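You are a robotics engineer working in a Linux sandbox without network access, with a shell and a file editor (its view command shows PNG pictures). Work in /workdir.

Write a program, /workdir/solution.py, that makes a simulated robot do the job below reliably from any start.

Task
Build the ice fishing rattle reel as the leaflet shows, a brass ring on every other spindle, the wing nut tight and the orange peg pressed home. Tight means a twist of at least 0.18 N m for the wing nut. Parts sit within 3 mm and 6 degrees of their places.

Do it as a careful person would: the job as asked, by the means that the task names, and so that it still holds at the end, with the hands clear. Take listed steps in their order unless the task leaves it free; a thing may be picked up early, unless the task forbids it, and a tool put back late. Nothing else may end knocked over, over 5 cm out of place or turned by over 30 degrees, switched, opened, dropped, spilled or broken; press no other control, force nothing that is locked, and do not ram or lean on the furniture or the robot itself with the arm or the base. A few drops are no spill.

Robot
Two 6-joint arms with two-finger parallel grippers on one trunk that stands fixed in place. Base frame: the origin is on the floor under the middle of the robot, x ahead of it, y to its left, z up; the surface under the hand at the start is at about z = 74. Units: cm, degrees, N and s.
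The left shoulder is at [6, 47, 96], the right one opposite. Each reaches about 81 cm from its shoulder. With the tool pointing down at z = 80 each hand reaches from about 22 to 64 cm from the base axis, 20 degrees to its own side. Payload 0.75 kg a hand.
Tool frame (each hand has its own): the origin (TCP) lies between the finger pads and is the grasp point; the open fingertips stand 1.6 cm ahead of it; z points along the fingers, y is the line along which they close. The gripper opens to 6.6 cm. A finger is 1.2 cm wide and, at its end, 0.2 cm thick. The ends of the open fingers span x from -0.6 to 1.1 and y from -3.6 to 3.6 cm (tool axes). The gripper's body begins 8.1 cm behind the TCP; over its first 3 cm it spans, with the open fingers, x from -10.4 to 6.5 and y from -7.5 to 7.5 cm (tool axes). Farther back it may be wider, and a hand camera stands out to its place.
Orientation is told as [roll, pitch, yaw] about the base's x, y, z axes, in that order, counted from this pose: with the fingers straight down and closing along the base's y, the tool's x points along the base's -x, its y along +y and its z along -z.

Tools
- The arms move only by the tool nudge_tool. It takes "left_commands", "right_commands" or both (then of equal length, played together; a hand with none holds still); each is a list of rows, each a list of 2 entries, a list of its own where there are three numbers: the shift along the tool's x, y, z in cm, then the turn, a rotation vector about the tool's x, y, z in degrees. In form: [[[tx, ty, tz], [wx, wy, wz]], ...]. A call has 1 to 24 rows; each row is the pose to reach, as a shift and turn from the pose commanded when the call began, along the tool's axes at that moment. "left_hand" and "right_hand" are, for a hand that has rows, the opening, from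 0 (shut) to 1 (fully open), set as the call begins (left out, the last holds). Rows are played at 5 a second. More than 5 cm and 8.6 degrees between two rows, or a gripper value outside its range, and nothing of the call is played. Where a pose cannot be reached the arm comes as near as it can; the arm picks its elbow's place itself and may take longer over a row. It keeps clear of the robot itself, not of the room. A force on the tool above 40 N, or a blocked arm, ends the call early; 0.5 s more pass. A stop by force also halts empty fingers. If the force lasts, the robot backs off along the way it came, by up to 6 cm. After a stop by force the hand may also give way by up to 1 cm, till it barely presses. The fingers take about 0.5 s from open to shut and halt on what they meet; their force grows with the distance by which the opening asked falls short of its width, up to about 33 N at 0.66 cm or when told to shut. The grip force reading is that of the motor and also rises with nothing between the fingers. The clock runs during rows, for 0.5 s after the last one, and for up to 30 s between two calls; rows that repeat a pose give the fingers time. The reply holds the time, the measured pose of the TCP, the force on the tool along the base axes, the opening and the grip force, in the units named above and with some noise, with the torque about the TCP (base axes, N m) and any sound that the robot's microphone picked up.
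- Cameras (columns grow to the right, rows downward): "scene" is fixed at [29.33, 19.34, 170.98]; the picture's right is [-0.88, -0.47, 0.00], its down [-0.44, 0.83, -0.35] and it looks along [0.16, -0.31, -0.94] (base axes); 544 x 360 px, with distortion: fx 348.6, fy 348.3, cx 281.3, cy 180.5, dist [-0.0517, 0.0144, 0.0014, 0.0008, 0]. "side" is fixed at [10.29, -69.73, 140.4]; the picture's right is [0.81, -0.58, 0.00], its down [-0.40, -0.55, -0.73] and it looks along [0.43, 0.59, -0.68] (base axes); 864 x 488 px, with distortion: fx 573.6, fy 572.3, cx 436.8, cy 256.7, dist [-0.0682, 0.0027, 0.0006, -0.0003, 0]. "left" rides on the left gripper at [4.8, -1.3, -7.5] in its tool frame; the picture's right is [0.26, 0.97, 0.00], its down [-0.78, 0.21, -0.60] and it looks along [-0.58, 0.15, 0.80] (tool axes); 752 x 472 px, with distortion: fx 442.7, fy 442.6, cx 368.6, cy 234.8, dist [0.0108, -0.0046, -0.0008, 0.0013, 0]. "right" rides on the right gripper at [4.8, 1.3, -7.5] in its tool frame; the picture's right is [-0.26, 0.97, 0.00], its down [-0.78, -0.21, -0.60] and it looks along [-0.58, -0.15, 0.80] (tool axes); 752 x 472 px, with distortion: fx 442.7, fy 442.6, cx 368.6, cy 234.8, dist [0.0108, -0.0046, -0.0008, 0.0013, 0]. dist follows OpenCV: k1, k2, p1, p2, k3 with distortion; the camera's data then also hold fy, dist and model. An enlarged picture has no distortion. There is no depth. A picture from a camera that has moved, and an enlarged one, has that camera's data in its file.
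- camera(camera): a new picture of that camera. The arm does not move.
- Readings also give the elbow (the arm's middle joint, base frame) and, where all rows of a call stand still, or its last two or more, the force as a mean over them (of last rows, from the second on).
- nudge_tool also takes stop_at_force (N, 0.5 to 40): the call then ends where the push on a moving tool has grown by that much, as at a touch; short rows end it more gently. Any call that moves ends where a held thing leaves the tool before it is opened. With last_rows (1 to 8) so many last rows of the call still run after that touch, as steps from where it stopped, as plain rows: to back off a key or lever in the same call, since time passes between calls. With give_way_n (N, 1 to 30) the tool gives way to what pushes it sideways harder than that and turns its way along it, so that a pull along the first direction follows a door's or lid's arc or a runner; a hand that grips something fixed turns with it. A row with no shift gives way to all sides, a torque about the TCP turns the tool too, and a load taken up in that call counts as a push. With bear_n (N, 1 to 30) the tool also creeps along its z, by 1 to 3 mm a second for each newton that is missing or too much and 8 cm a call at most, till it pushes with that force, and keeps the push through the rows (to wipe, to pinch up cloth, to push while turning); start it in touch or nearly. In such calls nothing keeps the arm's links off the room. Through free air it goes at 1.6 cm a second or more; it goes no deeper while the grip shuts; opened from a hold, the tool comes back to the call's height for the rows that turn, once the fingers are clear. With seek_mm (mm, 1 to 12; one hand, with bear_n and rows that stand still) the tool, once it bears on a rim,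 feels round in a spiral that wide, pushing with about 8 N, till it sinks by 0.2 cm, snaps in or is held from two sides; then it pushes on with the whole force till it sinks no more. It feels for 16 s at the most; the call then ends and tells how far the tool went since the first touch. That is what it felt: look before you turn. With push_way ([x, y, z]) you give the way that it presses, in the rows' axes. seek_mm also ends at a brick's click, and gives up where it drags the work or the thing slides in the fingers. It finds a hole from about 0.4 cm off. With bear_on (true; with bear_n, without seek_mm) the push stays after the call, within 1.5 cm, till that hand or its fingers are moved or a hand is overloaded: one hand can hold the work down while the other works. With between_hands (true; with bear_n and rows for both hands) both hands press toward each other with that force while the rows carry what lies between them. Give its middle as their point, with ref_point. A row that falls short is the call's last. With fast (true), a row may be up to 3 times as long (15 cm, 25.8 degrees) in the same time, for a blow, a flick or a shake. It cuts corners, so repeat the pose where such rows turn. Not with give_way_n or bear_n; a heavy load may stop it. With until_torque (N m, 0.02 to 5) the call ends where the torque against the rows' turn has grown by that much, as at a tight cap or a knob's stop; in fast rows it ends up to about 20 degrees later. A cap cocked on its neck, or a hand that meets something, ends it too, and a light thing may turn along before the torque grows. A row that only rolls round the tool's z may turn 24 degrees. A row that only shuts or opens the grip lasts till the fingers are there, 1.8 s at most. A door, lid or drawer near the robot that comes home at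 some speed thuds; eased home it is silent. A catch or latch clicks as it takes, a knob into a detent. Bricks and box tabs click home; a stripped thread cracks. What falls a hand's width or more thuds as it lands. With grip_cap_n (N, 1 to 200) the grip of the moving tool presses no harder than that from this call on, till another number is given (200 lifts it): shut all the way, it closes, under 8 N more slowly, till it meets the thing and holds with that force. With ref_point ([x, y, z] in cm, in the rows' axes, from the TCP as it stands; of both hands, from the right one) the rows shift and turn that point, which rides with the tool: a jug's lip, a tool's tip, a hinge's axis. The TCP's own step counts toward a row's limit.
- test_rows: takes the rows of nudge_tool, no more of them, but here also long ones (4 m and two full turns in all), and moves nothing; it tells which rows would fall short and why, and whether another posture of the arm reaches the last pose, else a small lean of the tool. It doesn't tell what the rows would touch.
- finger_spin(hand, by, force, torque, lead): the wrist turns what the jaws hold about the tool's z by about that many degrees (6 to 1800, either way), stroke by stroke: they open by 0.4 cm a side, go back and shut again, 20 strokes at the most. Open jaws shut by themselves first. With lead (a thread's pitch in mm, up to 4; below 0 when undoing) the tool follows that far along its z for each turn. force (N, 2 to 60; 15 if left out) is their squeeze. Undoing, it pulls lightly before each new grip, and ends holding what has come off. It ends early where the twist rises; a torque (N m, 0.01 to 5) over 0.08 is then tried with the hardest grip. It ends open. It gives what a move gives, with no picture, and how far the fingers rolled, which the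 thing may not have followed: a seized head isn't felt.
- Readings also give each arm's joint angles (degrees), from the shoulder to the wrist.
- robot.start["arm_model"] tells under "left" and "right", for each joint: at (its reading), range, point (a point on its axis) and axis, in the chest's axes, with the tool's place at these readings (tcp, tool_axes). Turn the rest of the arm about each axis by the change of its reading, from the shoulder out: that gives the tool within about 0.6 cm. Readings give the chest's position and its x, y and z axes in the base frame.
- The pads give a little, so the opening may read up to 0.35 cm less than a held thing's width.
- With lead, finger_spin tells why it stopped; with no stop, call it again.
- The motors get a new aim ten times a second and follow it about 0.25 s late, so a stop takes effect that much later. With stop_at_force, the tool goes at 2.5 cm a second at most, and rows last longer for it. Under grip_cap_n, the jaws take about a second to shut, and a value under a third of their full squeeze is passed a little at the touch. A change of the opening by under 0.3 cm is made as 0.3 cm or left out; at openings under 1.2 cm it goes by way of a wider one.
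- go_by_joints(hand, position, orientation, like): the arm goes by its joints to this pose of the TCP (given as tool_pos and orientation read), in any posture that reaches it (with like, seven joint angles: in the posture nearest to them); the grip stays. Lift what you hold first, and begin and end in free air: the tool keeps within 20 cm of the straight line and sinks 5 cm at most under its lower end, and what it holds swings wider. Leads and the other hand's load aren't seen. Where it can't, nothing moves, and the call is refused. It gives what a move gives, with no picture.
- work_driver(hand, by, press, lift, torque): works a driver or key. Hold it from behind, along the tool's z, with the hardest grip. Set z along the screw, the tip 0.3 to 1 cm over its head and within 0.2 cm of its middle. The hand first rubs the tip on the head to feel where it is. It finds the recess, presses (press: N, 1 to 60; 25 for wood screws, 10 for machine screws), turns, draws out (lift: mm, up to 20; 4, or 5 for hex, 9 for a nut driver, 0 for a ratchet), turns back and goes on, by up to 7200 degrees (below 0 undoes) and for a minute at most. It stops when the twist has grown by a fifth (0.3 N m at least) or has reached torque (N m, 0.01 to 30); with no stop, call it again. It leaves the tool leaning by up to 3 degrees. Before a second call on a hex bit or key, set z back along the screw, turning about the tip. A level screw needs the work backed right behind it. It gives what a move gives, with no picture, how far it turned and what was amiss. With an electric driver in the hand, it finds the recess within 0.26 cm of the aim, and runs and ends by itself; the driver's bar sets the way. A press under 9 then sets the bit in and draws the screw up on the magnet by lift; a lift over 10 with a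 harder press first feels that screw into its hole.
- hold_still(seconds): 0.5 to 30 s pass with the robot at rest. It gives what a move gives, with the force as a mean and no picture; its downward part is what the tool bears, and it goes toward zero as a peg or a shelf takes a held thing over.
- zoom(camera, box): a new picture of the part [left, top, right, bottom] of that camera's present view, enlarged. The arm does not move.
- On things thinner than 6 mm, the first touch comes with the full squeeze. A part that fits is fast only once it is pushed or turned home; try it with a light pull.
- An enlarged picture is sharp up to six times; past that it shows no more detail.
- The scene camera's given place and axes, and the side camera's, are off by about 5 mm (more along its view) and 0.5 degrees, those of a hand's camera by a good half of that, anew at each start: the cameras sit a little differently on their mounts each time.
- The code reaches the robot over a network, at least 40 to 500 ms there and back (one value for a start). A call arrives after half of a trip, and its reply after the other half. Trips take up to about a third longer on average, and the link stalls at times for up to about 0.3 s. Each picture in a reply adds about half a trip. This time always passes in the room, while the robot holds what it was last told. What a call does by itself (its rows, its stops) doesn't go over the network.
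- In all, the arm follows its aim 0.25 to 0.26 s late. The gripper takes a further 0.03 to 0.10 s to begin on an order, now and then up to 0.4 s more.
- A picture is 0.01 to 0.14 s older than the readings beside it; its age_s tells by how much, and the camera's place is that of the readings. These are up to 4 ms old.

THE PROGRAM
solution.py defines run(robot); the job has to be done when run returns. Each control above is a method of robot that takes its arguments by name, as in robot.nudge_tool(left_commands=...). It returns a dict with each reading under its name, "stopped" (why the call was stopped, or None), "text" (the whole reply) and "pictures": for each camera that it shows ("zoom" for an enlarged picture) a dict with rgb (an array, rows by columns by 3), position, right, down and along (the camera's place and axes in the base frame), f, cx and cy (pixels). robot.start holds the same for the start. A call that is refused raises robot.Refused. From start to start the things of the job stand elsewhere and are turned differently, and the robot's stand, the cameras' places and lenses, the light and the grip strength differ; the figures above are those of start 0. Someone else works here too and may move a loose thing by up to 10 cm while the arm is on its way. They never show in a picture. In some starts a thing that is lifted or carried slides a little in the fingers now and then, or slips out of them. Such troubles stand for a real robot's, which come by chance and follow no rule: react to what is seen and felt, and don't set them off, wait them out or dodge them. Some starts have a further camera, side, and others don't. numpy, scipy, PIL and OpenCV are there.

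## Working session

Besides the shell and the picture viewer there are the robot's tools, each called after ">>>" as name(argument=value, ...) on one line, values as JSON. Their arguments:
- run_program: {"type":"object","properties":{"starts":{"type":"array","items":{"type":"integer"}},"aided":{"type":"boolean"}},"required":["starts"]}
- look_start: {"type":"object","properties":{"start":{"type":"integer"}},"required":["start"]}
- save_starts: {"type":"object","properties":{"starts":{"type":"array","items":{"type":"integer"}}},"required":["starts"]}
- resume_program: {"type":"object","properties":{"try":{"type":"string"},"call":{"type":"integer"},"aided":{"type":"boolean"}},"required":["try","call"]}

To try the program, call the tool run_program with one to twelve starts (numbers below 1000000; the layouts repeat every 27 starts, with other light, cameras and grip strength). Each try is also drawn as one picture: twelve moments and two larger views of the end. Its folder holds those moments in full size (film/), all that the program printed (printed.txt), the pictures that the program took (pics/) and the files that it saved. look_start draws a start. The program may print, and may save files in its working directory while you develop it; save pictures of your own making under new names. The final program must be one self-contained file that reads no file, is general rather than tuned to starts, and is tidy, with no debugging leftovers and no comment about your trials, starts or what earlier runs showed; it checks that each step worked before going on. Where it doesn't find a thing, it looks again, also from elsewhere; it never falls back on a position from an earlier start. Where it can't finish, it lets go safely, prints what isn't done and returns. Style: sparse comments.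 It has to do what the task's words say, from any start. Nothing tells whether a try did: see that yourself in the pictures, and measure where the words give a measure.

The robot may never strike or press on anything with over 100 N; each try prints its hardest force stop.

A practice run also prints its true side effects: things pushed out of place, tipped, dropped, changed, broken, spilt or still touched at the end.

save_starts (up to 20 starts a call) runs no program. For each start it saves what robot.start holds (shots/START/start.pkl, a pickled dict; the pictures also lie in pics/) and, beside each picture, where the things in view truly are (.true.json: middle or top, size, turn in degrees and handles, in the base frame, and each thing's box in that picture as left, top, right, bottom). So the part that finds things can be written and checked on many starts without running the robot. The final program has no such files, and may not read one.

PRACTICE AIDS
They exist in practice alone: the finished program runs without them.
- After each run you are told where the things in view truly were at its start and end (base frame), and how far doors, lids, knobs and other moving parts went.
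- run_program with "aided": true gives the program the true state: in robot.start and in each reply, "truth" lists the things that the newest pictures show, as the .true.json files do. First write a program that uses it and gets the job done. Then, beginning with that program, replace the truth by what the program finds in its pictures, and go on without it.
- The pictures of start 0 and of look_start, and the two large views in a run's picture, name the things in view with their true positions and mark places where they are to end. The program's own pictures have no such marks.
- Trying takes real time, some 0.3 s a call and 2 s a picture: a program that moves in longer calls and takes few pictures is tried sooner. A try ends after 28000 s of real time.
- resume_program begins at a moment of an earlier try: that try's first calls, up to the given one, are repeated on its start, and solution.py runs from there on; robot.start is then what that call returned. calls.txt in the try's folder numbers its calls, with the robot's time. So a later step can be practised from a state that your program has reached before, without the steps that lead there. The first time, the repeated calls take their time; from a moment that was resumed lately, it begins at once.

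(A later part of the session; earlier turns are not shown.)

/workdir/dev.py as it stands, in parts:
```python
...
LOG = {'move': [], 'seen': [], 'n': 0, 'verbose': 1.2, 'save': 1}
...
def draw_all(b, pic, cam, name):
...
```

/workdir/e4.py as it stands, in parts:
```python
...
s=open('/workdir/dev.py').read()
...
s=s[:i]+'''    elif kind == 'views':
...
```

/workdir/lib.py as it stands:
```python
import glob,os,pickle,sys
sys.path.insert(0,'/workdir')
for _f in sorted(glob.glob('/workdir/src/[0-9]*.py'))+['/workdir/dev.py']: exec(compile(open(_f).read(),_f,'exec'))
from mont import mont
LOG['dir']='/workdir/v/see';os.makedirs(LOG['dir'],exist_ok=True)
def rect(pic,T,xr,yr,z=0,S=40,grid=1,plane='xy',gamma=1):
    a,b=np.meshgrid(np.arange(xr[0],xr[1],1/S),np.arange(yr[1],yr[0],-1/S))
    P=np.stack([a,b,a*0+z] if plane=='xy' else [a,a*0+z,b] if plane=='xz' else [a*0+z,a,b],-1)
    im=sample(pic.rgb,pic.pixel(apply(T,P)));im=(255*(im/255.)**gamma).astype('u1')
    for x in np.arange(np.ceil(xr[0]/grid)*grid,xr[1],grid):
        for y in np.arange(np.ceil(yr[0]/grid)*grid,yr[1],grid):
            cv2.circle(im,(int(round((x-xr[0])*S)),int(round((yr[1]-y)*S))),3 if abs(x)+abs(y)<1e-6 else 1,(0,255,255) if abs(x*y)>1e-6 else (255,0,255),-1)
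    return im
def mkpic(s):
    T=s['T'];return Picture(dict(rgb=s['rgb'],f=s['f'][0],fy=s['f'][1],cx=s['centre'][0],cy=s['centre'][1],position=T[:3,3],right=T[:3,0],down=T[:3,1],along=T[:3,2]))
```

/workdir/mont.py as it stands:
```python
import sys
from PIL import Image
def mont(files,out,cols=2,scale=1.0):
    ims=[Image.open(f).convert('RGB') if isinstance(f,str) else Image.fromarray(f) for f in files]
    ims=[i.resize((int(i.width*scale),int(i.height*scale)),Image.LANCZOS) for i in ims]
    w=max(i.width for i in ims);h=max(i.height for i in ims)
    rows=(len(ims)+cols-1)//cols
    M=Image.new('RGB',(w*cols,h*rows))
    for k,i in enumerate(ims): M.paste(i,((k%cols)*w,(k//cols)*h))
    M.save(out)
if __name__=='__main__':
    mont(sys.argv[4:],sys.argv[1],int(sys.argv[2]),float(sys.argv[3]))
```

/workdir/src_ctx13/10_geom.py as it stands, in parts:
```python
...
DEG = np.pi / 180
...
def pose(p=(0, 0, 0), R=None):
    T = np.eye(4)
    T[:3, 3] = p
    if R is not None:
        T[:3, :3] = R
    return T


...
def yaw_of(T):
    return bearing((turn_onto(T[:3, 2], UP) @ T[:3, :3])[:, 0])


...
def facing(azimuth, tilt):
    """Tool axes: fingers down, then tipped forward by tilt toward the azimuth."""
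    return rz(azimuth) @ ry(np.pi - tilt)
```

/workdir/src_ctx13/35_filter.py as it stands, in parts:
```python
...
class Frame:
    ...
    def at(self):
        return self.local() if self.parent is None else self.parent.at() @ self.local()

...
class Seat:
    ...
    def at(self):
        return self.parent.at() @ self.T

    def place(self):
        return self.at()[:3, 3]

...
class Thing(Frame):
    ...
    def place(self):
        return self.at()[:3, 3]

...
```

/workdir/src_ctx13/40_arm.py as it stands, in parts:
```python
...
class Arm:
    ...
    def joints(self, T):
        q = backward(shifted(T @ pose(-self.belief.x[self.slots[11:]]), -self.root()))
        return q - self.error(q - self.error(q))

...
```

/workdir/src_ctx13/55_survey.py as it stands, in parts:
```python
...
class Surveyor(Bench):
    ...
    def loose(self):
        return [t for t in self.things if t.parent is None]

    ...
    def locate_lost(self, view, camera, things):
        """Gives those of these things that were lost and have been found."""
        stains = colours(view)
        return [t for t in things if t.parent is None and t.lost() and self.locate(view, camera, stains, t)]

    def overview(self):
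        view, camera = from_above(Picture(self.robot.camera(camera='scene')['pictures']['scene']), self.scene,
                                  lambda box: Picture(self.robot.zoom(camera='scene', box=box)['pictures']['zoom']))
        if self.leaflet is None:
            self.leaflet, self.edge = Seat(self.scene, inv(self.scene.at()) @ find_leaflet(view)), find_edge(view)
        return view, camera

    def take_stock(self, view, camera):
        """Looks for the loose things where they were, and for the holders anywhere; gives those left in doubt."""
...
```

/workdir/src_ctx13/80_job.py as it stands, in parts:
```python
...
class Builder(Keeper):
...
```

View /workdir/runs/078_start412/film.png

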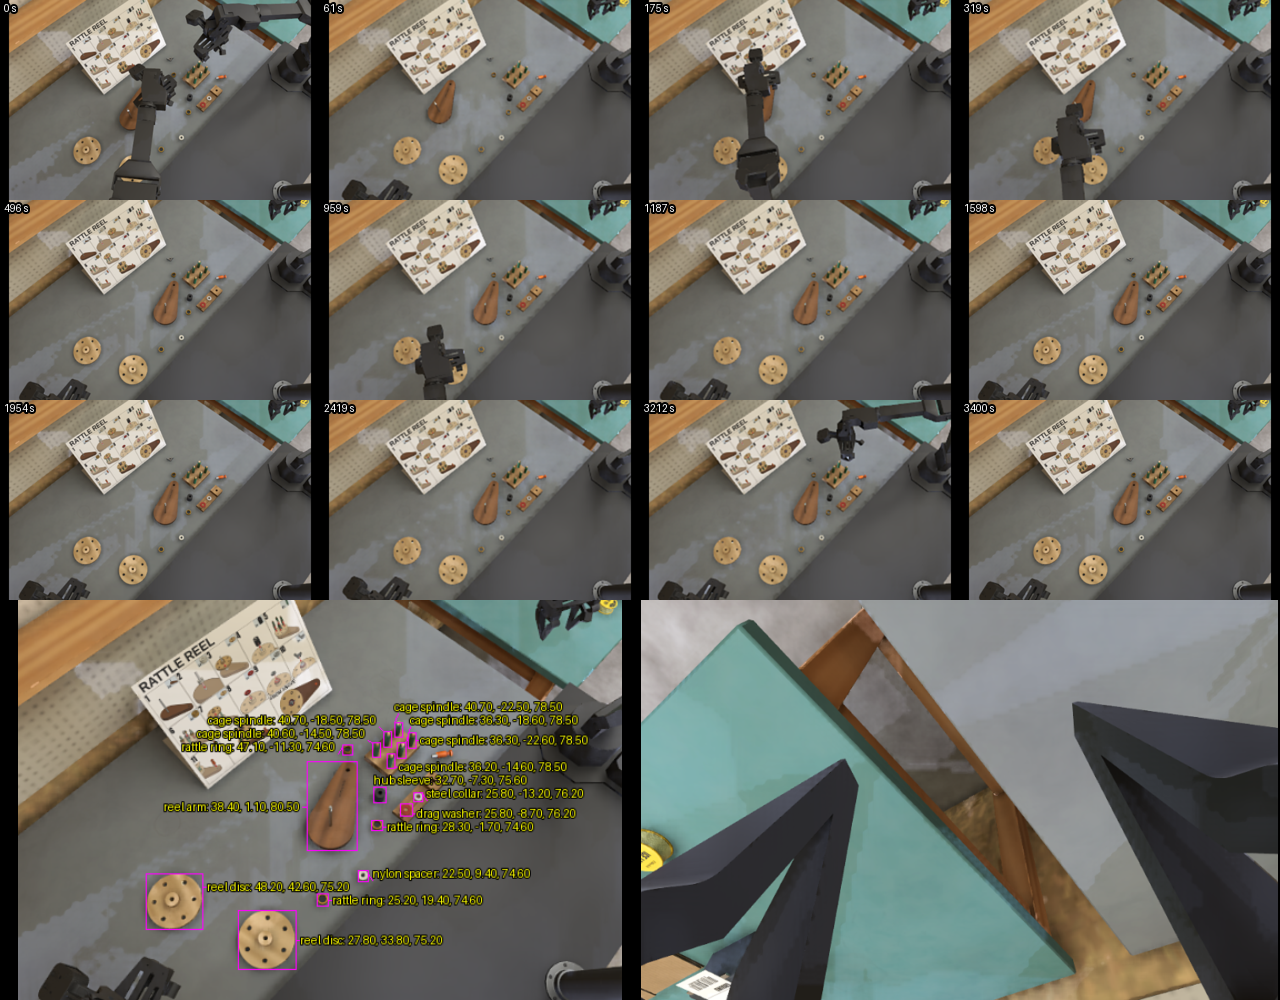

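View /workdir/runs/078_start413/film.png

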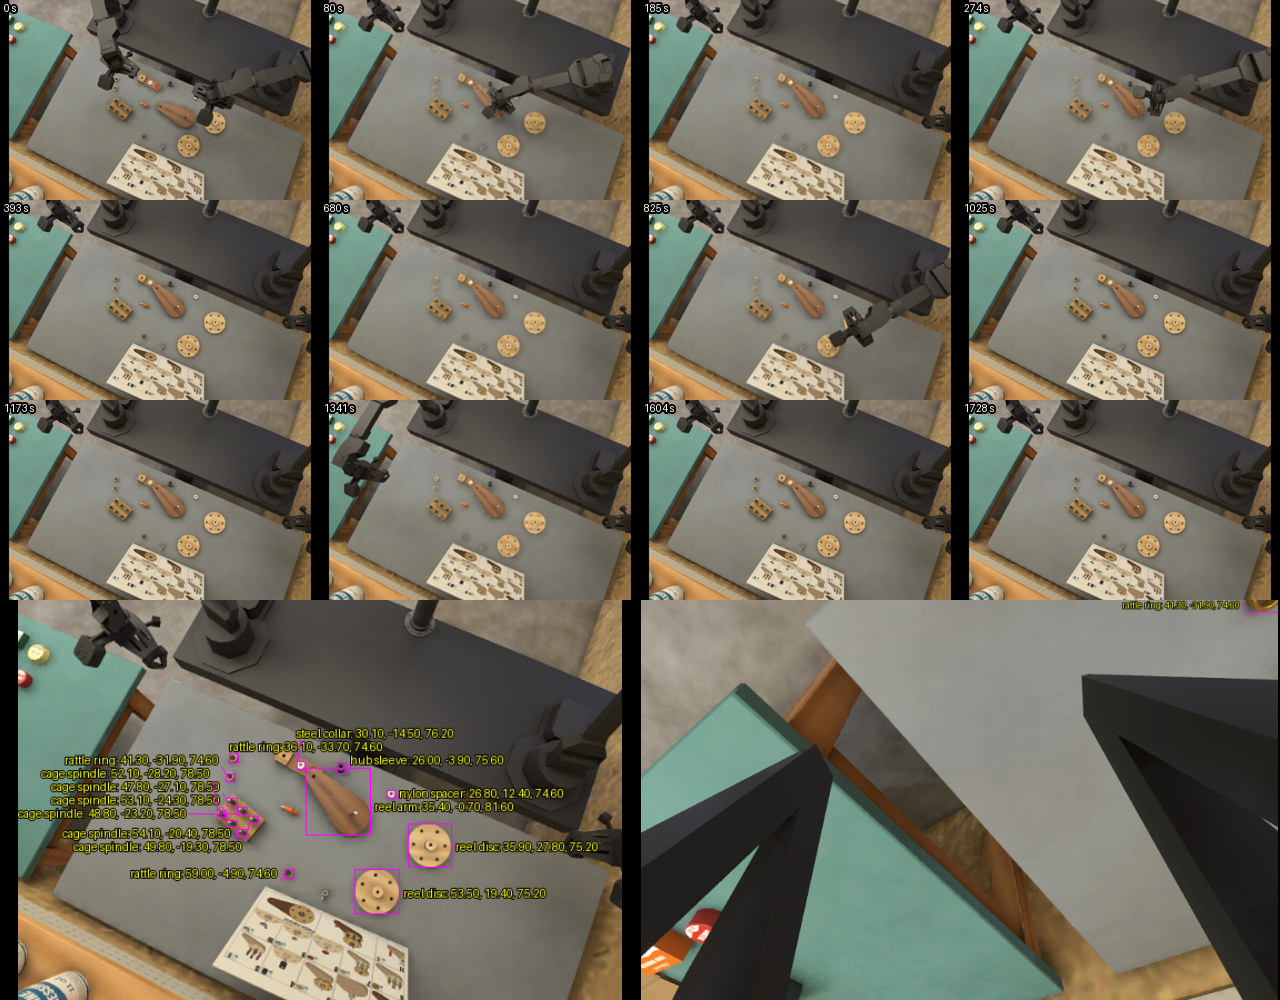

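```bash
cd /workdir; cat src/75_hunt.py; sed -n 212,260p src/55_survey.py
```

```text
# ---------------------------------------------------------------- finding what has fallen

View = collections.namedtuple('View', 'picture T cover mask')
Lead = collections.namedtuple('Lead', 'share weight T')


class Veil:
    """Hides whatever shows on the marked pixels of a picture."""

    def __init__(self, picture, mask):
        self.picture, self.mask = picture, mask

    def hides(self, P, eye):
        return sample(self.mask, self.picture.pixel(P)[None])[0] > 0 if len(P) else np.zeros(0, bool)


def attitudes(part, step):
    """All attitudes in which a part can come to rest, about a step apart."""
    for tilt in spaced(0, np.pi / len(part.shape.flips), step):
        for azimuth in spaced(0, 2 * np.pi, step / max(np.sin(tilt), step / 6))[1:]:
            R = turn_onto(UP, rz(azimuth) @ ry(tilt) @ UP + 1e-6)
            if part.shape is not NUT:
                yield R
                continue
            for spin in spaced(0, np.pi, step)[1:]:
                if lean(part.nearest_lie(pose(R=R @ rz(spin)))[1]) < 32 * DEG:
                    yield R @ rz(spin)


class Hunter(Worker):
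    def spot(self, view, camera, things):
        """Looks for those that are lost in a view from above; what does not show plainly gets a close look."""
        doubtful = [t for t in self.locate_lost(view, camera, things) if not t.plain]
        TRACE('stock', self, view, camera, doubtful)
        refuted = [t for t in doubtful if not self.verify(t)]
        for thing in refuted:
            thing.mirages.append(thing.at())
            thing.hide()
        return refuted

    def comb(self, things):
        """Passes the hands' cameras over the bench till these things are found."""
        for arm, radius, angle in itertools.product(self.arms, (27, 42), (0, 35, 70)):
            if any(t.lost() for t in things):
                way = -arm.sign * angle * DEG
                self.use(arm)
                self.travel(arm, pose(arm.shoulder + radius * heading(way) + 6 * UP, facing(way, -10 * DEG)),
                            opening=FULL_OPENING)
                self.spot(*from_above(arm.picture(), arm.camera), self.things)

    def freeze(self, picture, arm):
        """Keeps a picture with its camera's pose, and marks the pixels at which the known things have their edges."""
        cover, T = self.cover(arm.camera), arm.camera.at()
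        mask = silhouette(picture, apply(inv(T) @ self.leaflet.at(), LEAFLET.points))
        for shape, S in cover.members:
            if shape in (FINGER, KNUCKLE):
                mask |= cv2.dilate(silhouette(picture, apply(S, shape.corners)), np.ones((11, 11)))
            else:
                P, D = picture.outline(shape, S, cover)
                strokes = picture.pixel(apply(S, np.stack([P - .2 * D, P + .2 * D], 1)))
                cv2.polylines(mask, list(strokes.round().astype('i4')), False, 1, 3)
        return View(picture, T, cover, mask)

    def hot_spots(self, views, part, place):
        """Points near a place where the part could rest and all views show strange edges; each with its views."""
        extent = np.ptp(part.shape.skin, axis=0) / 2
        step = max(.5, extent.max() / 6)
        across = np.arange(-10, 10, step)
        P = np.array(list(itertools.product(across, across, np.arange(.4, 14, step)))) + [*place[:2], TABLE]
        known = cKDTree(np.vstack([apply(t.at(), t.shape.skin) for t in self.things]))
        P = P[np.minimum(known.query(P)[0], P[:, 2] - TABLE) < extent.max() + .5]
        heat, seen = np.zeros((2, len(views), len(P)))
        for k, (picture, T, cover, mask) in enumerate(views):
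            C = apply(inv(T), P)
            slope = np.linalg.norm(np.dstack([cv2.Sobel(picture.tone, -1, i, 1 - i) for i in (0, 1)]), axis=2) / 8
            strange = np.sqrt(np.clip(slope - 2 * picture.floor(), 0, 10)) * (1 - cv2.dilate(mask, np.ones((3, 3))))
            blur = .55 * extent.mean() * picture.f[0] / np.median(C[:, 2])
            strange = cv2.GaussianBlur(strange.astype('f4'), (0, 0), blur)
            uv = picture.pixel(C)
            seen[k] = picture.shows(uv, 8) & ~cover.hides(C, np.zeros(3))
            heat[k] = strange[tuple(np.clip(uv, 0, picture.size - 1).astype(int).T[::-1])] * seen[k]
        score = np.sqrt(heat).sum(0) / (seen.sum(0) + .7) * (seen.sum(0) > 1)
        for _ in range(6):
            k = score.argmax()
            TRACE('note', '    hot', P[k], round(score[k], 2), heat[:, k], level=1.3)
            yield P[k], [views[i] for i in np.argsort(-heat[:, k]) if seen[i, k]]
            score *= np.linalg.norm(P - P[k], axis=1) > max(extent.max(), 1.5)

    def bear_out(self, part, T, views):
        """Draws a part from this pose onto the strange edges of all views; gives how well it meets them."""
        middle = pose(apply(T, part.shape.skin.mean(0)))
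        part.put(None, middle, spread(.5, .5, 10, 10), inv(middle) @ T)
        views = [(picture, camera, Group(cover, Veil(picture, mask))) for picture, camera, cover, mask in views]
        for picture, camera, cover in views:
            self.far_camera.put(None, camera, spread(.04, .04, .1, .1))
            share, found = match(picture, self.far_camera, part, part.shape, cover)
            if share > .4:
                part.belief.x = found[0]
                part.belief.update(self.far_camera, part, *found[1:])
            elif len(picture.outline(part.shape, inv(camera) @ part.at(), cover)[0]) > 80:
                break
        T = part.at()
        part.hide()
        supports = [picture.support(part.shape, inv(camera) @ T, cover) for picture, camera, cover in views]
        shares, counts = np.array(supports).T
        weights = np.minimum(counts / 80, 1)
        return Lead(shares @ weights / max(weights.sum(), 1.5), (shares - .35) @ counts, T)

    def deduce(self, views, part, place):
        """Finds a part, resting anyhow near a place, from the edges that nothing else accounts for."""
        middle, size = part.shape.skin.mean(0), np.ptp(part.shape.skin, axis=0).max() / 2
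        turns, leads = list(attitudes(part, max(.5 / size, .15))), []
        for spot, near in self.hot_spots(views, part, place):
            if not near or any(lead.share > .6 for lead in leads):
                break
            picture, camera, _, mask = near[0]
            target, reach = apply(inv(camera), spot), (.6 * size + .6)
            depths = spaced(-size / 2, size / 2, 6 / size) if size > 4 else [0]
            guesses = [pose(target + d * unit(target) - R @ middle, R)
                       for d in depths for R in camera[:3, :3].T @ turns]
            found = picture.search(part.shape, guesses, Group(), reach * picture.f[0] / target[2], None, mask)
            leads += [self.bear_out(part, camera @ T, near + [v for v in views if v not in near]) for _, T in found[:6]]
        if part.shape is DISC:
            upside_down = pose(UP, np.diag([1, -1, -1]))
            leads += [self.bear_out(part, lead.T @ upside_down, views) for lead in leads if lead.share > .42]
        TRACE('leads', part, leads)
        leads = [lead for lead in leads if lead.share > .48 and apply(lead.T, part.shape.skin)[:, 2].min() > TABLE - .5]
        if leads:
            lie, T = part.nearest_lie(max(leads, key=lambda lead: lead.weight).T)
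            part.put(None, T, spread(.15, .12, 4, 4), lie)
        return bool(leads)

    def rummage(self, part, place, seats):
        """Looks at a place from several sides for a lost part, on one of these seats or resting anyhow."""
        arm, views = self.nearest_arm(place), []
        doubt = spread(.12 if part.name == 'ring' else .06, .3, 3, 90 * bool(part.period))
        for turn, tilt in ((0, -10), (1.2, 10), (-1.2, 10)):
            if not self.face(arm, place, 27, turn, tilt * DEG):
                return False
            picture = arm.picture()
            self.read(picture, arm.camera, [t for t in self.things if np.linalg.norm(t.place() - place) < 20])
            stain = colours(picture)[part.kind.colour]
            for seat in seats:
                part.put(seat.parent, seat.T, doubt)
                inside = silhouette(picture, apply(inv(arm.camera.at()) @ part.at(), part.shape.skin))
                if (self.shown(picture, arm.camera, part) > 1 and cv2.mean(stain, inside)[0] > .08
                        and sight(picture, arm.camera, part, self.cover(arm.camera, part), .6)
                        and offset(seat.at(), part.at())[2] > -.25):
                    return True
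                part.hide()
            views.append(self.freeze(picture, arm))
        TRACE('views', self, views, part, place)
        found = self.deduce(views, part, place)
        TRACE('deduced', views, part)
        return found

    def hunt(self, part, seats):
        """Searches where a lost part was last, and on everything that it may have fallen on."""
        hosts = [(self.base, 0), (self.base, 12), (self.rack, 0), (self.tray, 5)] + [(t, 0) for t in self.parts['disc']]
        start, done = part.last[:3, 3], []
        places = [apply(host.at(), [x, 0, 0]) for host, x in hosts if not host.lost()] + [start]
        for place in sorted(places, key=lambda p: np.linalg.norm((p - start)[:2]) - 12 * (p is places[0])):
            place = np.r_[place[:2], TABLE + (7 if place is places[0] else 3)]
            if all(np.linalg.norm((place - other)[:2]) > 6 for other in done):
                done.append(place)
                if self.rummage(part, place, [seat for seat in seats if np.linalg.norm(seat.place() - place) < 13]):
                    return


        return [thing for thing in missed if thing not in found]
```

>>> save_starts(starts=[412,413])

```text
shots/412: start.pkl, pics/000_scene.true.json, pics/000_right.true.json, pics/000_left.true.json, pics/000_side.true.json
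shots/413: start.pkl, pics/000_scene.true.json, pics/000_right.true.json, pics/000_left.true.json, pics/000_side.true.json
```

```bash
cd /workdir; cat runs/078_start412/pics/008_zoom.json; echo; cat runs/078_start412/pics/007_scene.json; echo; cat runs/078_start413/pics/036_left.json; echo; cat exp_full.py; cat mk.sh; python mont.py v/m413.jpg 3 0.8 runs/078_start413/pics/0{27_zoom,30_zoom,36_left,38_left,41_left,49_left,52_left}.png; cat src/40_arm.py | sed -n 1,228p
```

```text
{"position": [10.56, 31.29, 173.88], "right": [-0.7152, -0.6989, 0.0], "down": [-0.6407, 0.6557, -0.3995], "along": [0.2792, -0.2858, -0.9167], "f": 1184.2, "cx": 288.0, "cy": 531.3, "age_s": 0.083}
{"position": [10.56, 31.29, 173.88], "right": [-0.7152, -0.6989, 0.0], "down": [-0.6407, 0.6557, -0.3995], "along": [0.2792, -0.2858, -0.9167], "f": 408.7, "cx": 281.3, "cy": 180.5, "fy": 408.3, "dist": [-0.0517, 0.0144, 0.0014, 0.0008, 0], "model": "radial", "age_s": 0.085}
{"position": [33.44, 9.54, 91.31], "right": [-0.2115, 0.9765, -0.042], "down": [0.6439, 0.1716, 0.7456], "along": [0.7353, 0.1306, -0.665], "f": 442.7, "cx": 368.6, "cy": 234.8, "fy": 442.6, "dist": [0.0108, -0.0046, -0.0008, 0.0013, 0], "model": "radial", "age_s": 0.123}
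final_run = run
def run(robot):
    import traceback
    log = open('log.txt', 'w'); out = sys.stdout; brief = []
    class Tee:
        def write(s, x): log.write(x); log.flush(); brief.append(x)
        def flush(s): pass
    sys.stdout = Tee(); robot = Counting(robot)
    try:
        RESUME(robot) if 'RESUME' in globals() else final_run(robot)
    except Exception:
        print('CRASH', traceback.format_exc()[-900:])
    finally:
        sys.stdout = out
    pickle.dump({k: LOG[k] for k in ('move', 'seen')}, open('LOG.pkl', 'wb'))
    text = ''.join(brief); lines = text.split('\n')
    keep = [l for l in lines if any(w in l for w in ('looking again', 'Stopped', 'built', 'thud', 'crack', 'TRUE'))]
    print('\n'.join(l[:LOG.get("wide",150)] for l in keep[-LOG.get('keep',8):]), text[text.index('CRASH'):] if 'CRASH' in text else '', f't {LOG.get("t", 0):.0f} calls {robot.n} pics {LOG["n"]}')
#!/bin/bash
cd /workdir; cat src/[0-9]*.py dev.py ${1:-exp.py} > solution.py; python -m py_compile solution.py && echo ok
# ---------------------------------------------------------------- arms

UPPER_ARM, FOREARM, WRIST, BEND = 30.58, 30.0, 19.97, 11.23 * DEG
LOWEST = np.array([-120, -60, 28, -150, 7, -168]) * DEG
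HIGHEST = np.array([120, 70, 150, 150, 120, 168]) * DEG
FINGERS_DOWN = np.diag([-1., 1, -1])


def forward(q):
    """The tool's pose from the shoulder."""
    turn = rz(q[0])
    fore = turn @ ry(q[1] + q[2])
    R = fore @ rz(q[3]) @ ry(q[4]) @ rz(q[5])
    return pose(turn @ ry(q[1] + BEND)[:, 2] * UPPER_ARM + fore[:, 2] * FOREARM + R[:, 2] * WRIST, R)


def backward(T):
    w = T[:3, 3] - WRIST * T[:3, 2]
    d, line = np.linalg.norm(w), np.arctan2(np.hypot(w[0], w[1]), w[2])
    a = np.arccos(np.clip((UPPER_ARM ** 2 + d * d - FOREARM ** 2) / (2 * UPPER_ARM * d), -1, 1))
    b = np.arccos(np.clip((FOREARM ** 2 + d * d - UPPER_ARM ** 2) / (2 * FOREARM * d), -1, 1))
    M = (rz(bearing(w)) @ ry(line + b)).T @ T[:3, :3]
    return np.array([bearing(w), line - a - BEND, a + b + BEND, np.arctan2(M[1, 2], M[0, 2]),
                     np.arccos(np.clip(M[2, 2], -1, 1)), np.arctan2(M[2, 1], -M[2, 0])])


def loads(q):
    """Gravity's torque on each joint, roughly from -1 to 1."""
    upper, s, c = np.sin(q[1] + BEND), np.sin(q[1] + q[2]), np.cos(q[1] + q[2])
    hand = s * np.cos(q[4]) + c * np.cos(q[3]) * np.sin(q[4])
    return np.array([0, .55 * upper + .35 * s + .1 * hand, .78 * s + .22 * hand, -s * np.sin(q[3]) * np.sin(q[4]),
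                     c * np.sin(q[4]) + s * np.cos(q[3]) * np.cos(q[4]), 0])


def margin(q, ease=0.):
    """How far a posture is from the joints' limits, and from within ease of a stretched elbow or a straight wrist."""
    return min((q - LOWEST - [0, 0, ease, 0, ease, 0]).min(), (HIGHEST - q).min())


class Arm:
    """One arm. q is what its joints read; at() is where the tool truly is, as far as the filter knows."""
    DOUBT = np.r_[np.array([1, 1, 1, 2, 2, 2, .6, .6, .8, .8]) * DEG, .2, .12, .08, .2]
    SAG = np.array([0, 1.45, .62, .4, .2, 0]) * DEG
    PLAY = np.array([[.12, .35, .35, .24, .22, .25], [0, .65, 0, 0, 0, 0]]) * DEG
    STIFFNESS = np.array([16000, 16000, 16000, 2000, 2000, 2000])

    def __init__(self, robot, side, belief, pair):
        self.robot, self.side, self.belief, self.pair = robot, side, belief, pair
        self.sign = 1 if side == 'left' else -1
        self.shoulder = np.array([6., 47 * self.sign, 96])
        self.slots = belief.add(len(self.DOUBT))
        belief.loosen(self.slots, self.DOUBT)
        self.trim = np.zeros((2, 6))
        self.take(robot.start)
        self.aim = None
        self.first = Picture(robot.start['pictures'][side])
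        self.mount = inv(self.read) @ self.first.T
        self.camera = Frame(belief, self, self.mount, spread(.2, .45, .25, .25))
        self.load, self.span, self.snapped = None, 0., False

    def take(self, reply):
        roll, pitch, yaw = np.array(reply[self.side + '_orientation']) * DEG
        self.read = pose(reply[self.side + '_tool_pos'], rz(yaw) @ ry(pitch) @ expm([roll, 0, 0]) @ FINGERS_DOWN)
        self.q = backward(shifted(self.read, -self.shoulder))
        self.width, self.reply = reply[self.side + '_width'], reply

    def error(self, q):
        x = self.belief.x[self.slots]
        return x[:6] + np.r_[0, x[6:10], 0] * loads(q)

    def root(self):
        return self.shoulder + self.belief.x[self.slots[10]] * UP

    def at(self, q=None):
        q = self.q if q is None else q
        return shifted(forward(q + self.error(q)), self.root()) @ pose(self.belief.x[self.slots[11:]])

    def chain(self):
        return list(self.slots)

    def joints(self, T):
        q = backward(shifted(T @ pose(-self.belief.x[self.slots[11:]]), -self.root()))
        return q - self.error(q - self.error(q))

    def picture(self, box=None):
        if box is None:
            picture = Picture(self.robot.camera(camera=self.side)['pictures'][self.side])
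        else:
            picture = Picture(self.robot.zoom(camera=self.side, box=box)['pictures']['zoom'])
        self.q = backward(shifted(picture.T @ inv(self.mount), -self.shoulder))
        return picture

    def anchor(self):
        """Rows count from the commanded pose; this makes that pose known again."""
        self.aim = shifted(forward(self.q + self.lead(self.q, 0)), self.shoulder)
        M = self.aim[:3, :3] @ FINGERS_DOWN
        angles = np.array([np.arctan2(M[2, 1], M[2, 2]), -np.arcsin(M[2, 0]), bearing(M[:, 0])]) / DEG
        with contextlib.suppress(self.robot.Refused):
            self.take(self.robot.go_by_joints(hand=self.side, like=list(self.reply[self.side + '_joint angles']),
                                              position=self.aim[:3, 3].tolist(), orientation=angles.tolist()))

    def play(self, aims, opening=None, **options):
        """Commands these joint angles, one after another; tells why the arm stopped early, if it did."""
        last = self.aimed()
        poses = [self.aim]
        for q in aims:
            turn = (23.5 if np.abs(q - last)[:5].max() < 1e-6 else 8.2) * DEG
            for n in itertools.count(int(np.abs(q - last).max() / turn) + 1):
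                between = [shifted(forward(p), self.shoulder) for p in np.linspace(last, q, n + 1)]
                steps = np.array([offset(a, b).reshape(2, 3) for a, b in zip(between, between[1:])])
                if (np.linalg.norm(steps, axis=2) < [4.7, turn]).all():
                    break
            poses += between[1:]
            last = q
        if opening is not None:
            options[self.side + '_hand'] = float(np.clip(opening / FULL_OPENING, 0, 1))
        for i in range(1, len(poses), 24):
            rows = [offset(self.aim, T) for T in poses[i:i + 24]]
            options[self.side + '_commands'] = [[x[:3].tolist(), (x[3:] / DEG).tolist()] for x in rows]
            try:
                reply = self.robot.nudge_tool(**options)
            except self.robot.Refused as refusal:
                self.aim = None
                raise Trouble(f'the {self.side} arm did not take a move ({refusal})') from None
            self.aim = poses[i + len(rows) - 1]
            self.snapped |= 'snap' in reply['text']
            stopped = 'out of reach' if 'out of reach' in reply['text'] else reply['stopped']
            for arm in self.pair:
                arm.take(reply)
                if reply['stopped'] or stopped and arm is self:
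                    arm.aim = None
            TRACE('reply', self)
            for arm in self.pair:
                arm.check_load('left the tool' in reply['text'] or arm.width < .12)
            if stopped:
                return stopped

    def check_load(self, gone):
        if self.load and gone:
            part, self.load = self.load, None
            part.lose()
            raise Trouble(f'the {part.name} slipped out of the fingers')

    def narrowed(self):
        return self.width < self.span - .6

    def lead(self, q, way):
        """How far the command must be ahead of joints that move this way, against weight and friction."""
        load = loads(q)
        return self.trim[0] - self.SAG * load + way * (self.PLAY[0] + self.PLAY[1] * np.abs(load) + self.trim[1])

    def follow(self, path, opening=None, free=True, extra=0., **options):
        """Goes along a path of joint readings and eases into its end."""
        if self.aim is None:
            self.anchor()
        way, aims, mark = np.zeros(6), [], self.q
        TRACE('from', self)
        before = path[-2] if len(path) > 1 else self.q
        if np.abs(path[-1] - before).max() > DEG:
            path = path[:-1] + [before + k * (path[-1] - before) for k in (.6, .9, 1)]
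        for q in path:
            moved = np.abs(q - mark) > np.array([.03, .05, .06, .1, .1, .15]) * DEG
            way, mark = np.where(moved, np.sign(q - mark), way), np.where(moved, q, mark)
            aims.append(q + self.lead(q, way))
        aims = list(np.array(aims) + extra)
        stopped = self.play(aims + aims[-1:], opening, **options)
        short = path[-1] - self.q
        TRACE('move', self, LOG['q0'], path, aims[-1], way, free, stopped)
        if stopped == 'out of reach':
            stopped = self.play(aims[-1:] * 2)
        if free and stopped:
            raise Trouble(f'the {self.side} arm was stopped on its way')
        if free and np.abs(short).max() > 2.5 * DEG:
            self.aim = None
        elif free:
            self.trim += .12 * np.clip(short, -.5 * DEG, .5 * DEG) * [np.abs(way), .5 * way]
        return stopped

    def tip(self):
        return apply(self.at(), FINGERTIP)

    def hang(self, T):
        """How far the load hangs under the fingertips with the tool at this pose."""
        if self.load is None:
            return 0.
        return apply(T, FINGERTIP)[2] - apply(T @ self.load.local(), self.load.shape.skin)[:, 2].min() + .5

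    def line(self, start, goal, step):
        """Joint readings along a straight line of the tool."""
        x = offset(start, goal)
        n = int(max(np.linalg.norm(x[:3]) / step, np.linalg.norm(x[3:]) / (2.2 * step * DEG))) + 1
        return [self.joints(bump(start, x * k / n)) for k in range(1, n + 1)]

    def glide(self, goal, step=1.5, **options):
        return self.follow(self.line(self.at(), goal, step), **options)

    def aimed(self):
        if self.aim is None:
            self.anchor()
        return backward(shifted(self.aim, -self.shoulder))

    def grip(self, opening, rows=3, **options):
        return self.play([self.aimed()] * rows, opening, **options)

    def roll(self, angle, step, push=0., **options):
        """Turns the last joint; the others stay, but for a change of their push."""
        q = self.aimed() + push
        return self.play([q + a * np.eye(6)[5] for a in spaced(0, angle, step)[1:]], **options)

    def springs(self, force):
        """How far the joints' commands must go on for the fingertips to push with this force."""
        rates = np.array([apply(self.at(self.q + d), FINGERTIP) - self.tip() for d in np.eye(6) * 1e-4]) / 1e-4
        return rates @ force / self.STIFFNESS

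    def arc(self, q0, q1, floor):
        """Joint readings from one posture to another, raised where the fingertips would dip under the floor."""
        A, B = self.at(q0), self.at(q1)
        n = int(max(np.abs(q1 - q0).max() / (6 * DEG), np.linalg.norm(A[:3, 3] - B[:3, 3]) / 3.5)) + 1
        path = []
        for k in range(1, n):
            q = q0 + (q1 - q0) * k / n
            for _ in range(3):
                tip = apply(self.at(q), FINGERTIP) - self.shoulder
                q[1] -= max(floor - self.shoulder[2] - tip[2], 0) / max(np.hypot(tip[0], tip[1]), 20)
            path.append(q)
        return path + [q1]
```

View /workdir/v/m413.jpg

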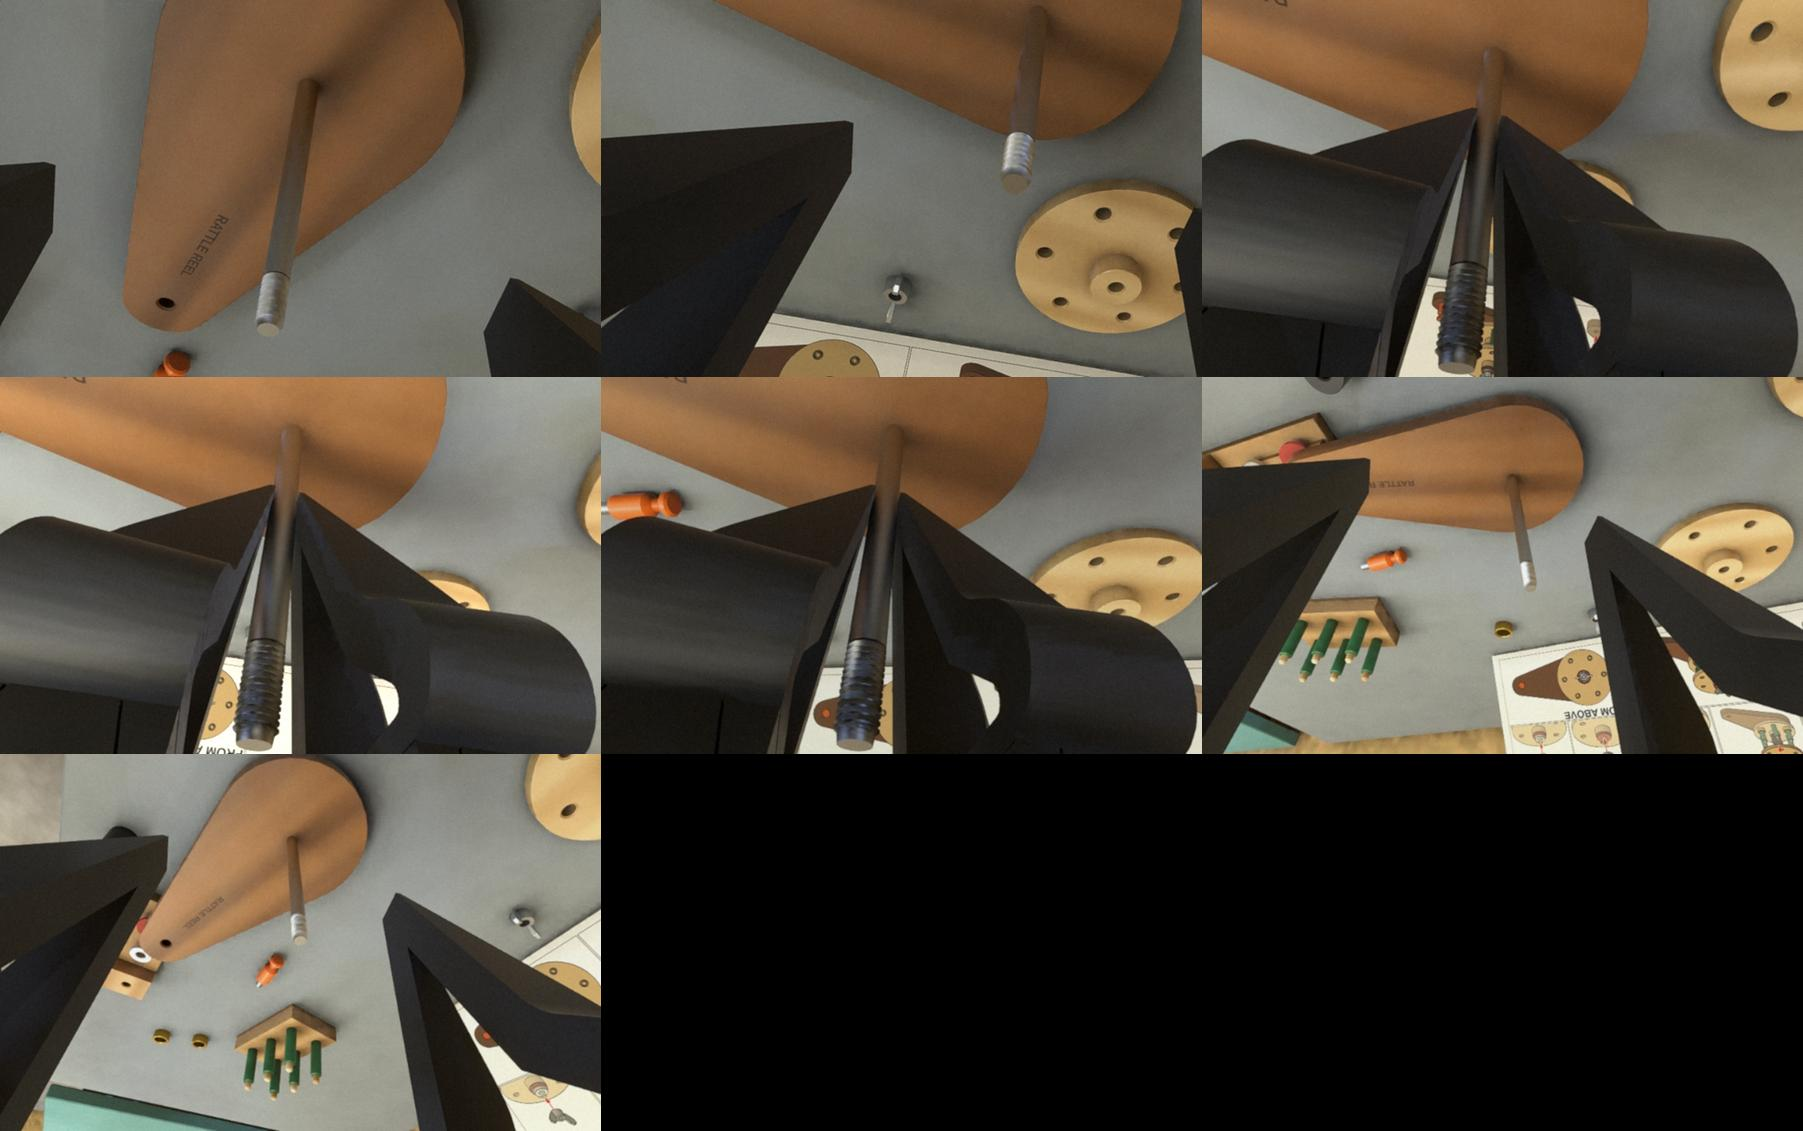

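```bash
cd /workdir; cat > replay.py <<'E'
import sys
sys.path.insert(0,'/workdir')
from lib import *
from PIL import Image
def load(f):
    d=json.load(open(f[:-4]+'.json')); d['rgb']=np.array(Image.open(f).convert('RGB')); return d
class Replay:
    Refused=RuntimeError
    def __init__(s,run,start,k=0):
        s.start=pickle.load(open(f'/workdir/shots/{start}/start.pkl','rb'))
        fs=sorted(glob.glob(f'/workdir/runs/{run}_start{start}/pics/*.png'),key=lambda f:int(os.path.basename(f).split('_')[0]))
        s.fs=[f for f in fs if not os.path.basename(f).startswith('000')]
        s.i=[i for i,f in enumerate(s.fs) if 'scene' in f][k]
    def next(s):
        s.i+=1; return load(s.fs[s.i-1])
    def camera(s,camera): return dict(pictures={camera:s.next()})
    def zoom(s,camera,box): return dict(pictures={'zoom':s.next()})
def stock(run,start,k=0,out=None):
    r=Replay(run,start,k); b=Builder(r)
    for a in b.arms: a.q=a.joints(pose([26,52*a.sign,102],facing(20*DEG*a.sign,0)))
    view,cam=b.overview()
    print('edge',b.edge,'leaflet',b.leaflet.place())
    b.take_stock(view,cam); b.locate_lost(view,cam,b.things)
    print([(t.name,t.place()[:2].round(1).tolist(),round(yaw_of(t.at())/DEG),bool(t.plain)) for t in b.loose()])
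    draw_all(b,view,cam,out)
    return b,view,cam
if __name__=='__main__':
    LOG['verbose']=1.5; LOG['save']=0
    stock(sys.argv[1],int(sys.argv[2]),int(sys.argv[3]),f'v/st{sys.argv[2]}.jpg')
E
python replay.py 078 412 0 | grep -v "seen\|MISS" | cut -c1-900 > /tmp/a412 & python replay.py 078 413 0 | grep -v "seen\|MISS" | cut -c1-900 > /tmp/a413; wait; cat /tmp/a412; echo; cat /tmp/a413; python mont.py v/m.jpg 1 1 v/st412.jpg v/st413.jpg
```

```text
edge 28.81818181818182 leaflet [64.14 -2.45 74.  ]
     reel arm [45.08 17.81] 0.97 0.84
  located reel arm 1.23
     rack [ 38.74 -18.93] 0.75 0.87
  located rack 1.17
     tray [ 27.7  -20.37] 0.83 0.54
     tray [ 27.7  -10.04] 0.9 0.86
  located tray 1.21
     disc [48.13 41.33] 0.98 0.75
     disc [28.47 32.75] 0.98 0.81
     disc [30.61 32.39] 0.98 0.77
     disc [29.9  34.54] 0.98 0.77
     disc [50.28 41.69] 0.98 0.75
  located disc 1.2
     disc [48.13 41.33] 0.98 0.75
     disc [50.28 41.69] 0.99 0.75
     disc [45.98 40.97] 0.98 0.68
     disc [49.56 39.54] 0.98 0.71
     disc [47.41 39.18] 0.98 0.68
  located disc 1.15
     peg [ 29.02 -29.  ] 0.58 0.61
     peg [ 29.92 -27.2 ] 0.66 0.8
  located peg 1.06
     spacer [46.24 63.27] 0.12 0.56
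     spacer [45.91 63.14] 0.24 0.58
  located spacer 0.75
     sleeve [32.86 -7.04] 0.96 0.88
     sleeve [33.48 -8.91] 0.96 0.89
     sleeve [33.13 -8.18] 0.82 0.62
  located sleeve 1.27
     ring [28.84 -2.98] 0.86 0.87
     ring [ 47.69 -12.81] 0.87 0.82
     ring [26.5  18.47] 0.51 0.87
     ring [ 55.35 -17.86] 0.25 0.53
     ring [ 46.59 -11.48] 0.85 0.52
     ring [26.65 18.48] 0.37 0.57
     ring [28.88 -3.16] 0.79 0.58
     ring [ 47.84 -13.  ] 0.86 0.54
     ring [28.26 -1.28] 0.79 0.57
  located ring 1.22
     ring [ 47.69 -12.81] 0.87 0.82
     ring [26.5  18.47] 0.51 0.87
     ring [ 55.35 -17.86] 0.25 0.54
     ring [26.65 18.48] 0.37 0.57
     ring [ 47.84 -13.  ] 0.86 0.53
     ring [44.89 63.92] 0.39 0.6
  located ring 1.17
     ring [26.5  18.47] 0.51 0.87
     ring [ 55.35 -17.86] 0.25 0.53
     ring [26.65 18.48] 0.34 0.58
     ring [44.89 63.92] 0.39 0.6
     ring [ 55.27 -17.56] 0.44 0.6
  located ring 1.07
     wing nut [ 55.12 -17.87] 0.64 0.86
     wing nut [51.71 63.47] 0.62 0.55
     wing nut [45.43 64.27] 0.68 0.57
     wing nut [ 55.35 -17.21] 0.52 0.61
     wing nut [ 55.26 -17.3 ] 0.54 0.56
     wing nut [39.81 58.12] 0.41 0.51
     wing nut [54.36 65.57] 0.25 0.53
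  located wing nut 1.11
[('reel arm', [45.4, 18.1], -66, True), ('disc', [28.2, 33.1], 13, True), ('disc', [48.7, 41.8], 49, True), ('rack', [38.8, -19.5], 91, True), ('tray', [26.1, -9.5], -90, True), ('peg', [31.1, -25.7], -126, True), ('spacer', [0.0, 0.0], 0, False), ('sleeve', [33.1, -8.2], 0, True), ('ring', [28.7, -2.5], 0, True), ('ring', [47.5, -12.3], 0, True), ('ring', [25.6, 18.7], 0, True), ('wing nut', [55.2, -17.8], 59, True)]

edge 21.545454545454547 leaflet [65.5  12.36 74.  ]
     reel arm [41.01 11.53] 0.99 0.87
  located reel arm 1.26
     rack [ 51.33 -23.76] 0.94 0.83
  located rack 1.21
     tray [ 29.92 -19.85] 0.82 0.53
     tray [30.99 -9.86] 0.9 0.81
  located tray 1.17
     disc [54.19 19.8 ] 0.99 0.77
     disc [36.66 28.03] 0.99 0.73
     disc [34.51 28.38] 0.99 0.71
     disc [56.33 19.44] 0.99 0.72
     disc [52.76 18.01] 0.99 0.72
  located disc 1.16
     disc [36.66 28.03] 0.99 0.73
     disc [34.51 28.38] 0.99 0.7
     disc [36.3  30.17] 0.99 0.71
     disc [38.8  28.38] 0.99 0.68
     disc [35.23 26.24] 0.99 0.67
  located disc 1.12
     peg [ 43.5  -10.97] 0.62 0.6
     peg [ 43.32 -12.94] 0.69 0.77
  located peg 1.05
     spacer [27.11 12.84] 0.7 0.76
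     spacer [22.52  1.86] 0.02 0.61
     spacer [27.18 12.79] 0.5 0.5
  located spacer 1.04
     sleeve [27.08 -3.02] 0.61 0.94
     sleeve [20.82  8.84] 0.53 0.65
     sleeve [20.82 14.2 ] 0.92 0.6
  located sleeve 1.18
     ring [59.57 -4.92] 0.83 0.91
     ring [ 41.45 -32.25] 0.89 0.89
     ring [ 36.13 -33.96] 0.88 0.93
     ring [60.56  6.89] 0.56 0.72
     ring [ 41.17 -32.24] 0.87 0.62
     ring [ 36.78 -32.6 ] 0.81 0.62
     ring [58.98 -4.94] 0.78 0.58
     ring [ 35.89 -34.39] 0.81 0.56
     ring [ 42.42 -30.72] 0.86 0.58
  located ring 1.28
     ring [59.57 -4.92] 0.83 0.91
     ring [ 41.45 -32.25] 0.89 0.89
     ring [60.56  6.89] 0.55 0.67
     ring [ 41.17 -32.24] 0.86 0.6
     ring [58.98 -4.94] 0.78 0.58
     ring [ 42.42 -30.72] 0.86 0.58
     ring [60.68  6.7 ] 0.61 0.63
     ring [21.57 65.05] 0.0 0.7
  located ring 1.25
     ring [ 41.45 -32.25] 0.89 0.89
     ring [60.56  6.89] 0.56 0.68
     ring [ 42.08 -30.35] 0.89 0.87
     ring [ 41.17 -32.24] 0.86 0.61
     ring [ 42.42 -30.72] 0.86 0.59
     ring [60.68  6.7 ] 0.61 0.63
     ring [21.57 65.05] 0.0 0.7
  located ring 1.24
     wing nut [60.43  6.88] 0.97 0.88
     wing nut [60.35  6.97] 0.66 0.65
     wing nut [60.44  6.88] 0.72 0.72
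  located wing nut 1.27
[('reel arm', [40.8, 11.7], -90, True), ('disc', [54.2, 19.7], 27, True), ('disc', [36.5, 28.3], 51, True), ('rack', [51.4, -23.6], 75, True), ('tray', [30.9, -9.7], -95, True), ('peg', [43.6, -14.7], 91, True), ('spacer', [27.4, 12.8], 0, True), ('sleeve', [26.4, -3.5], 0, True), ('ring', [36.4, -33.5], 0, True), ('ring', [59.6, -4.8], 0, True), ('ring', [41.7, -31.8], 0, True), ('wing nut', [60.4, 6.8], -6, True)]
```

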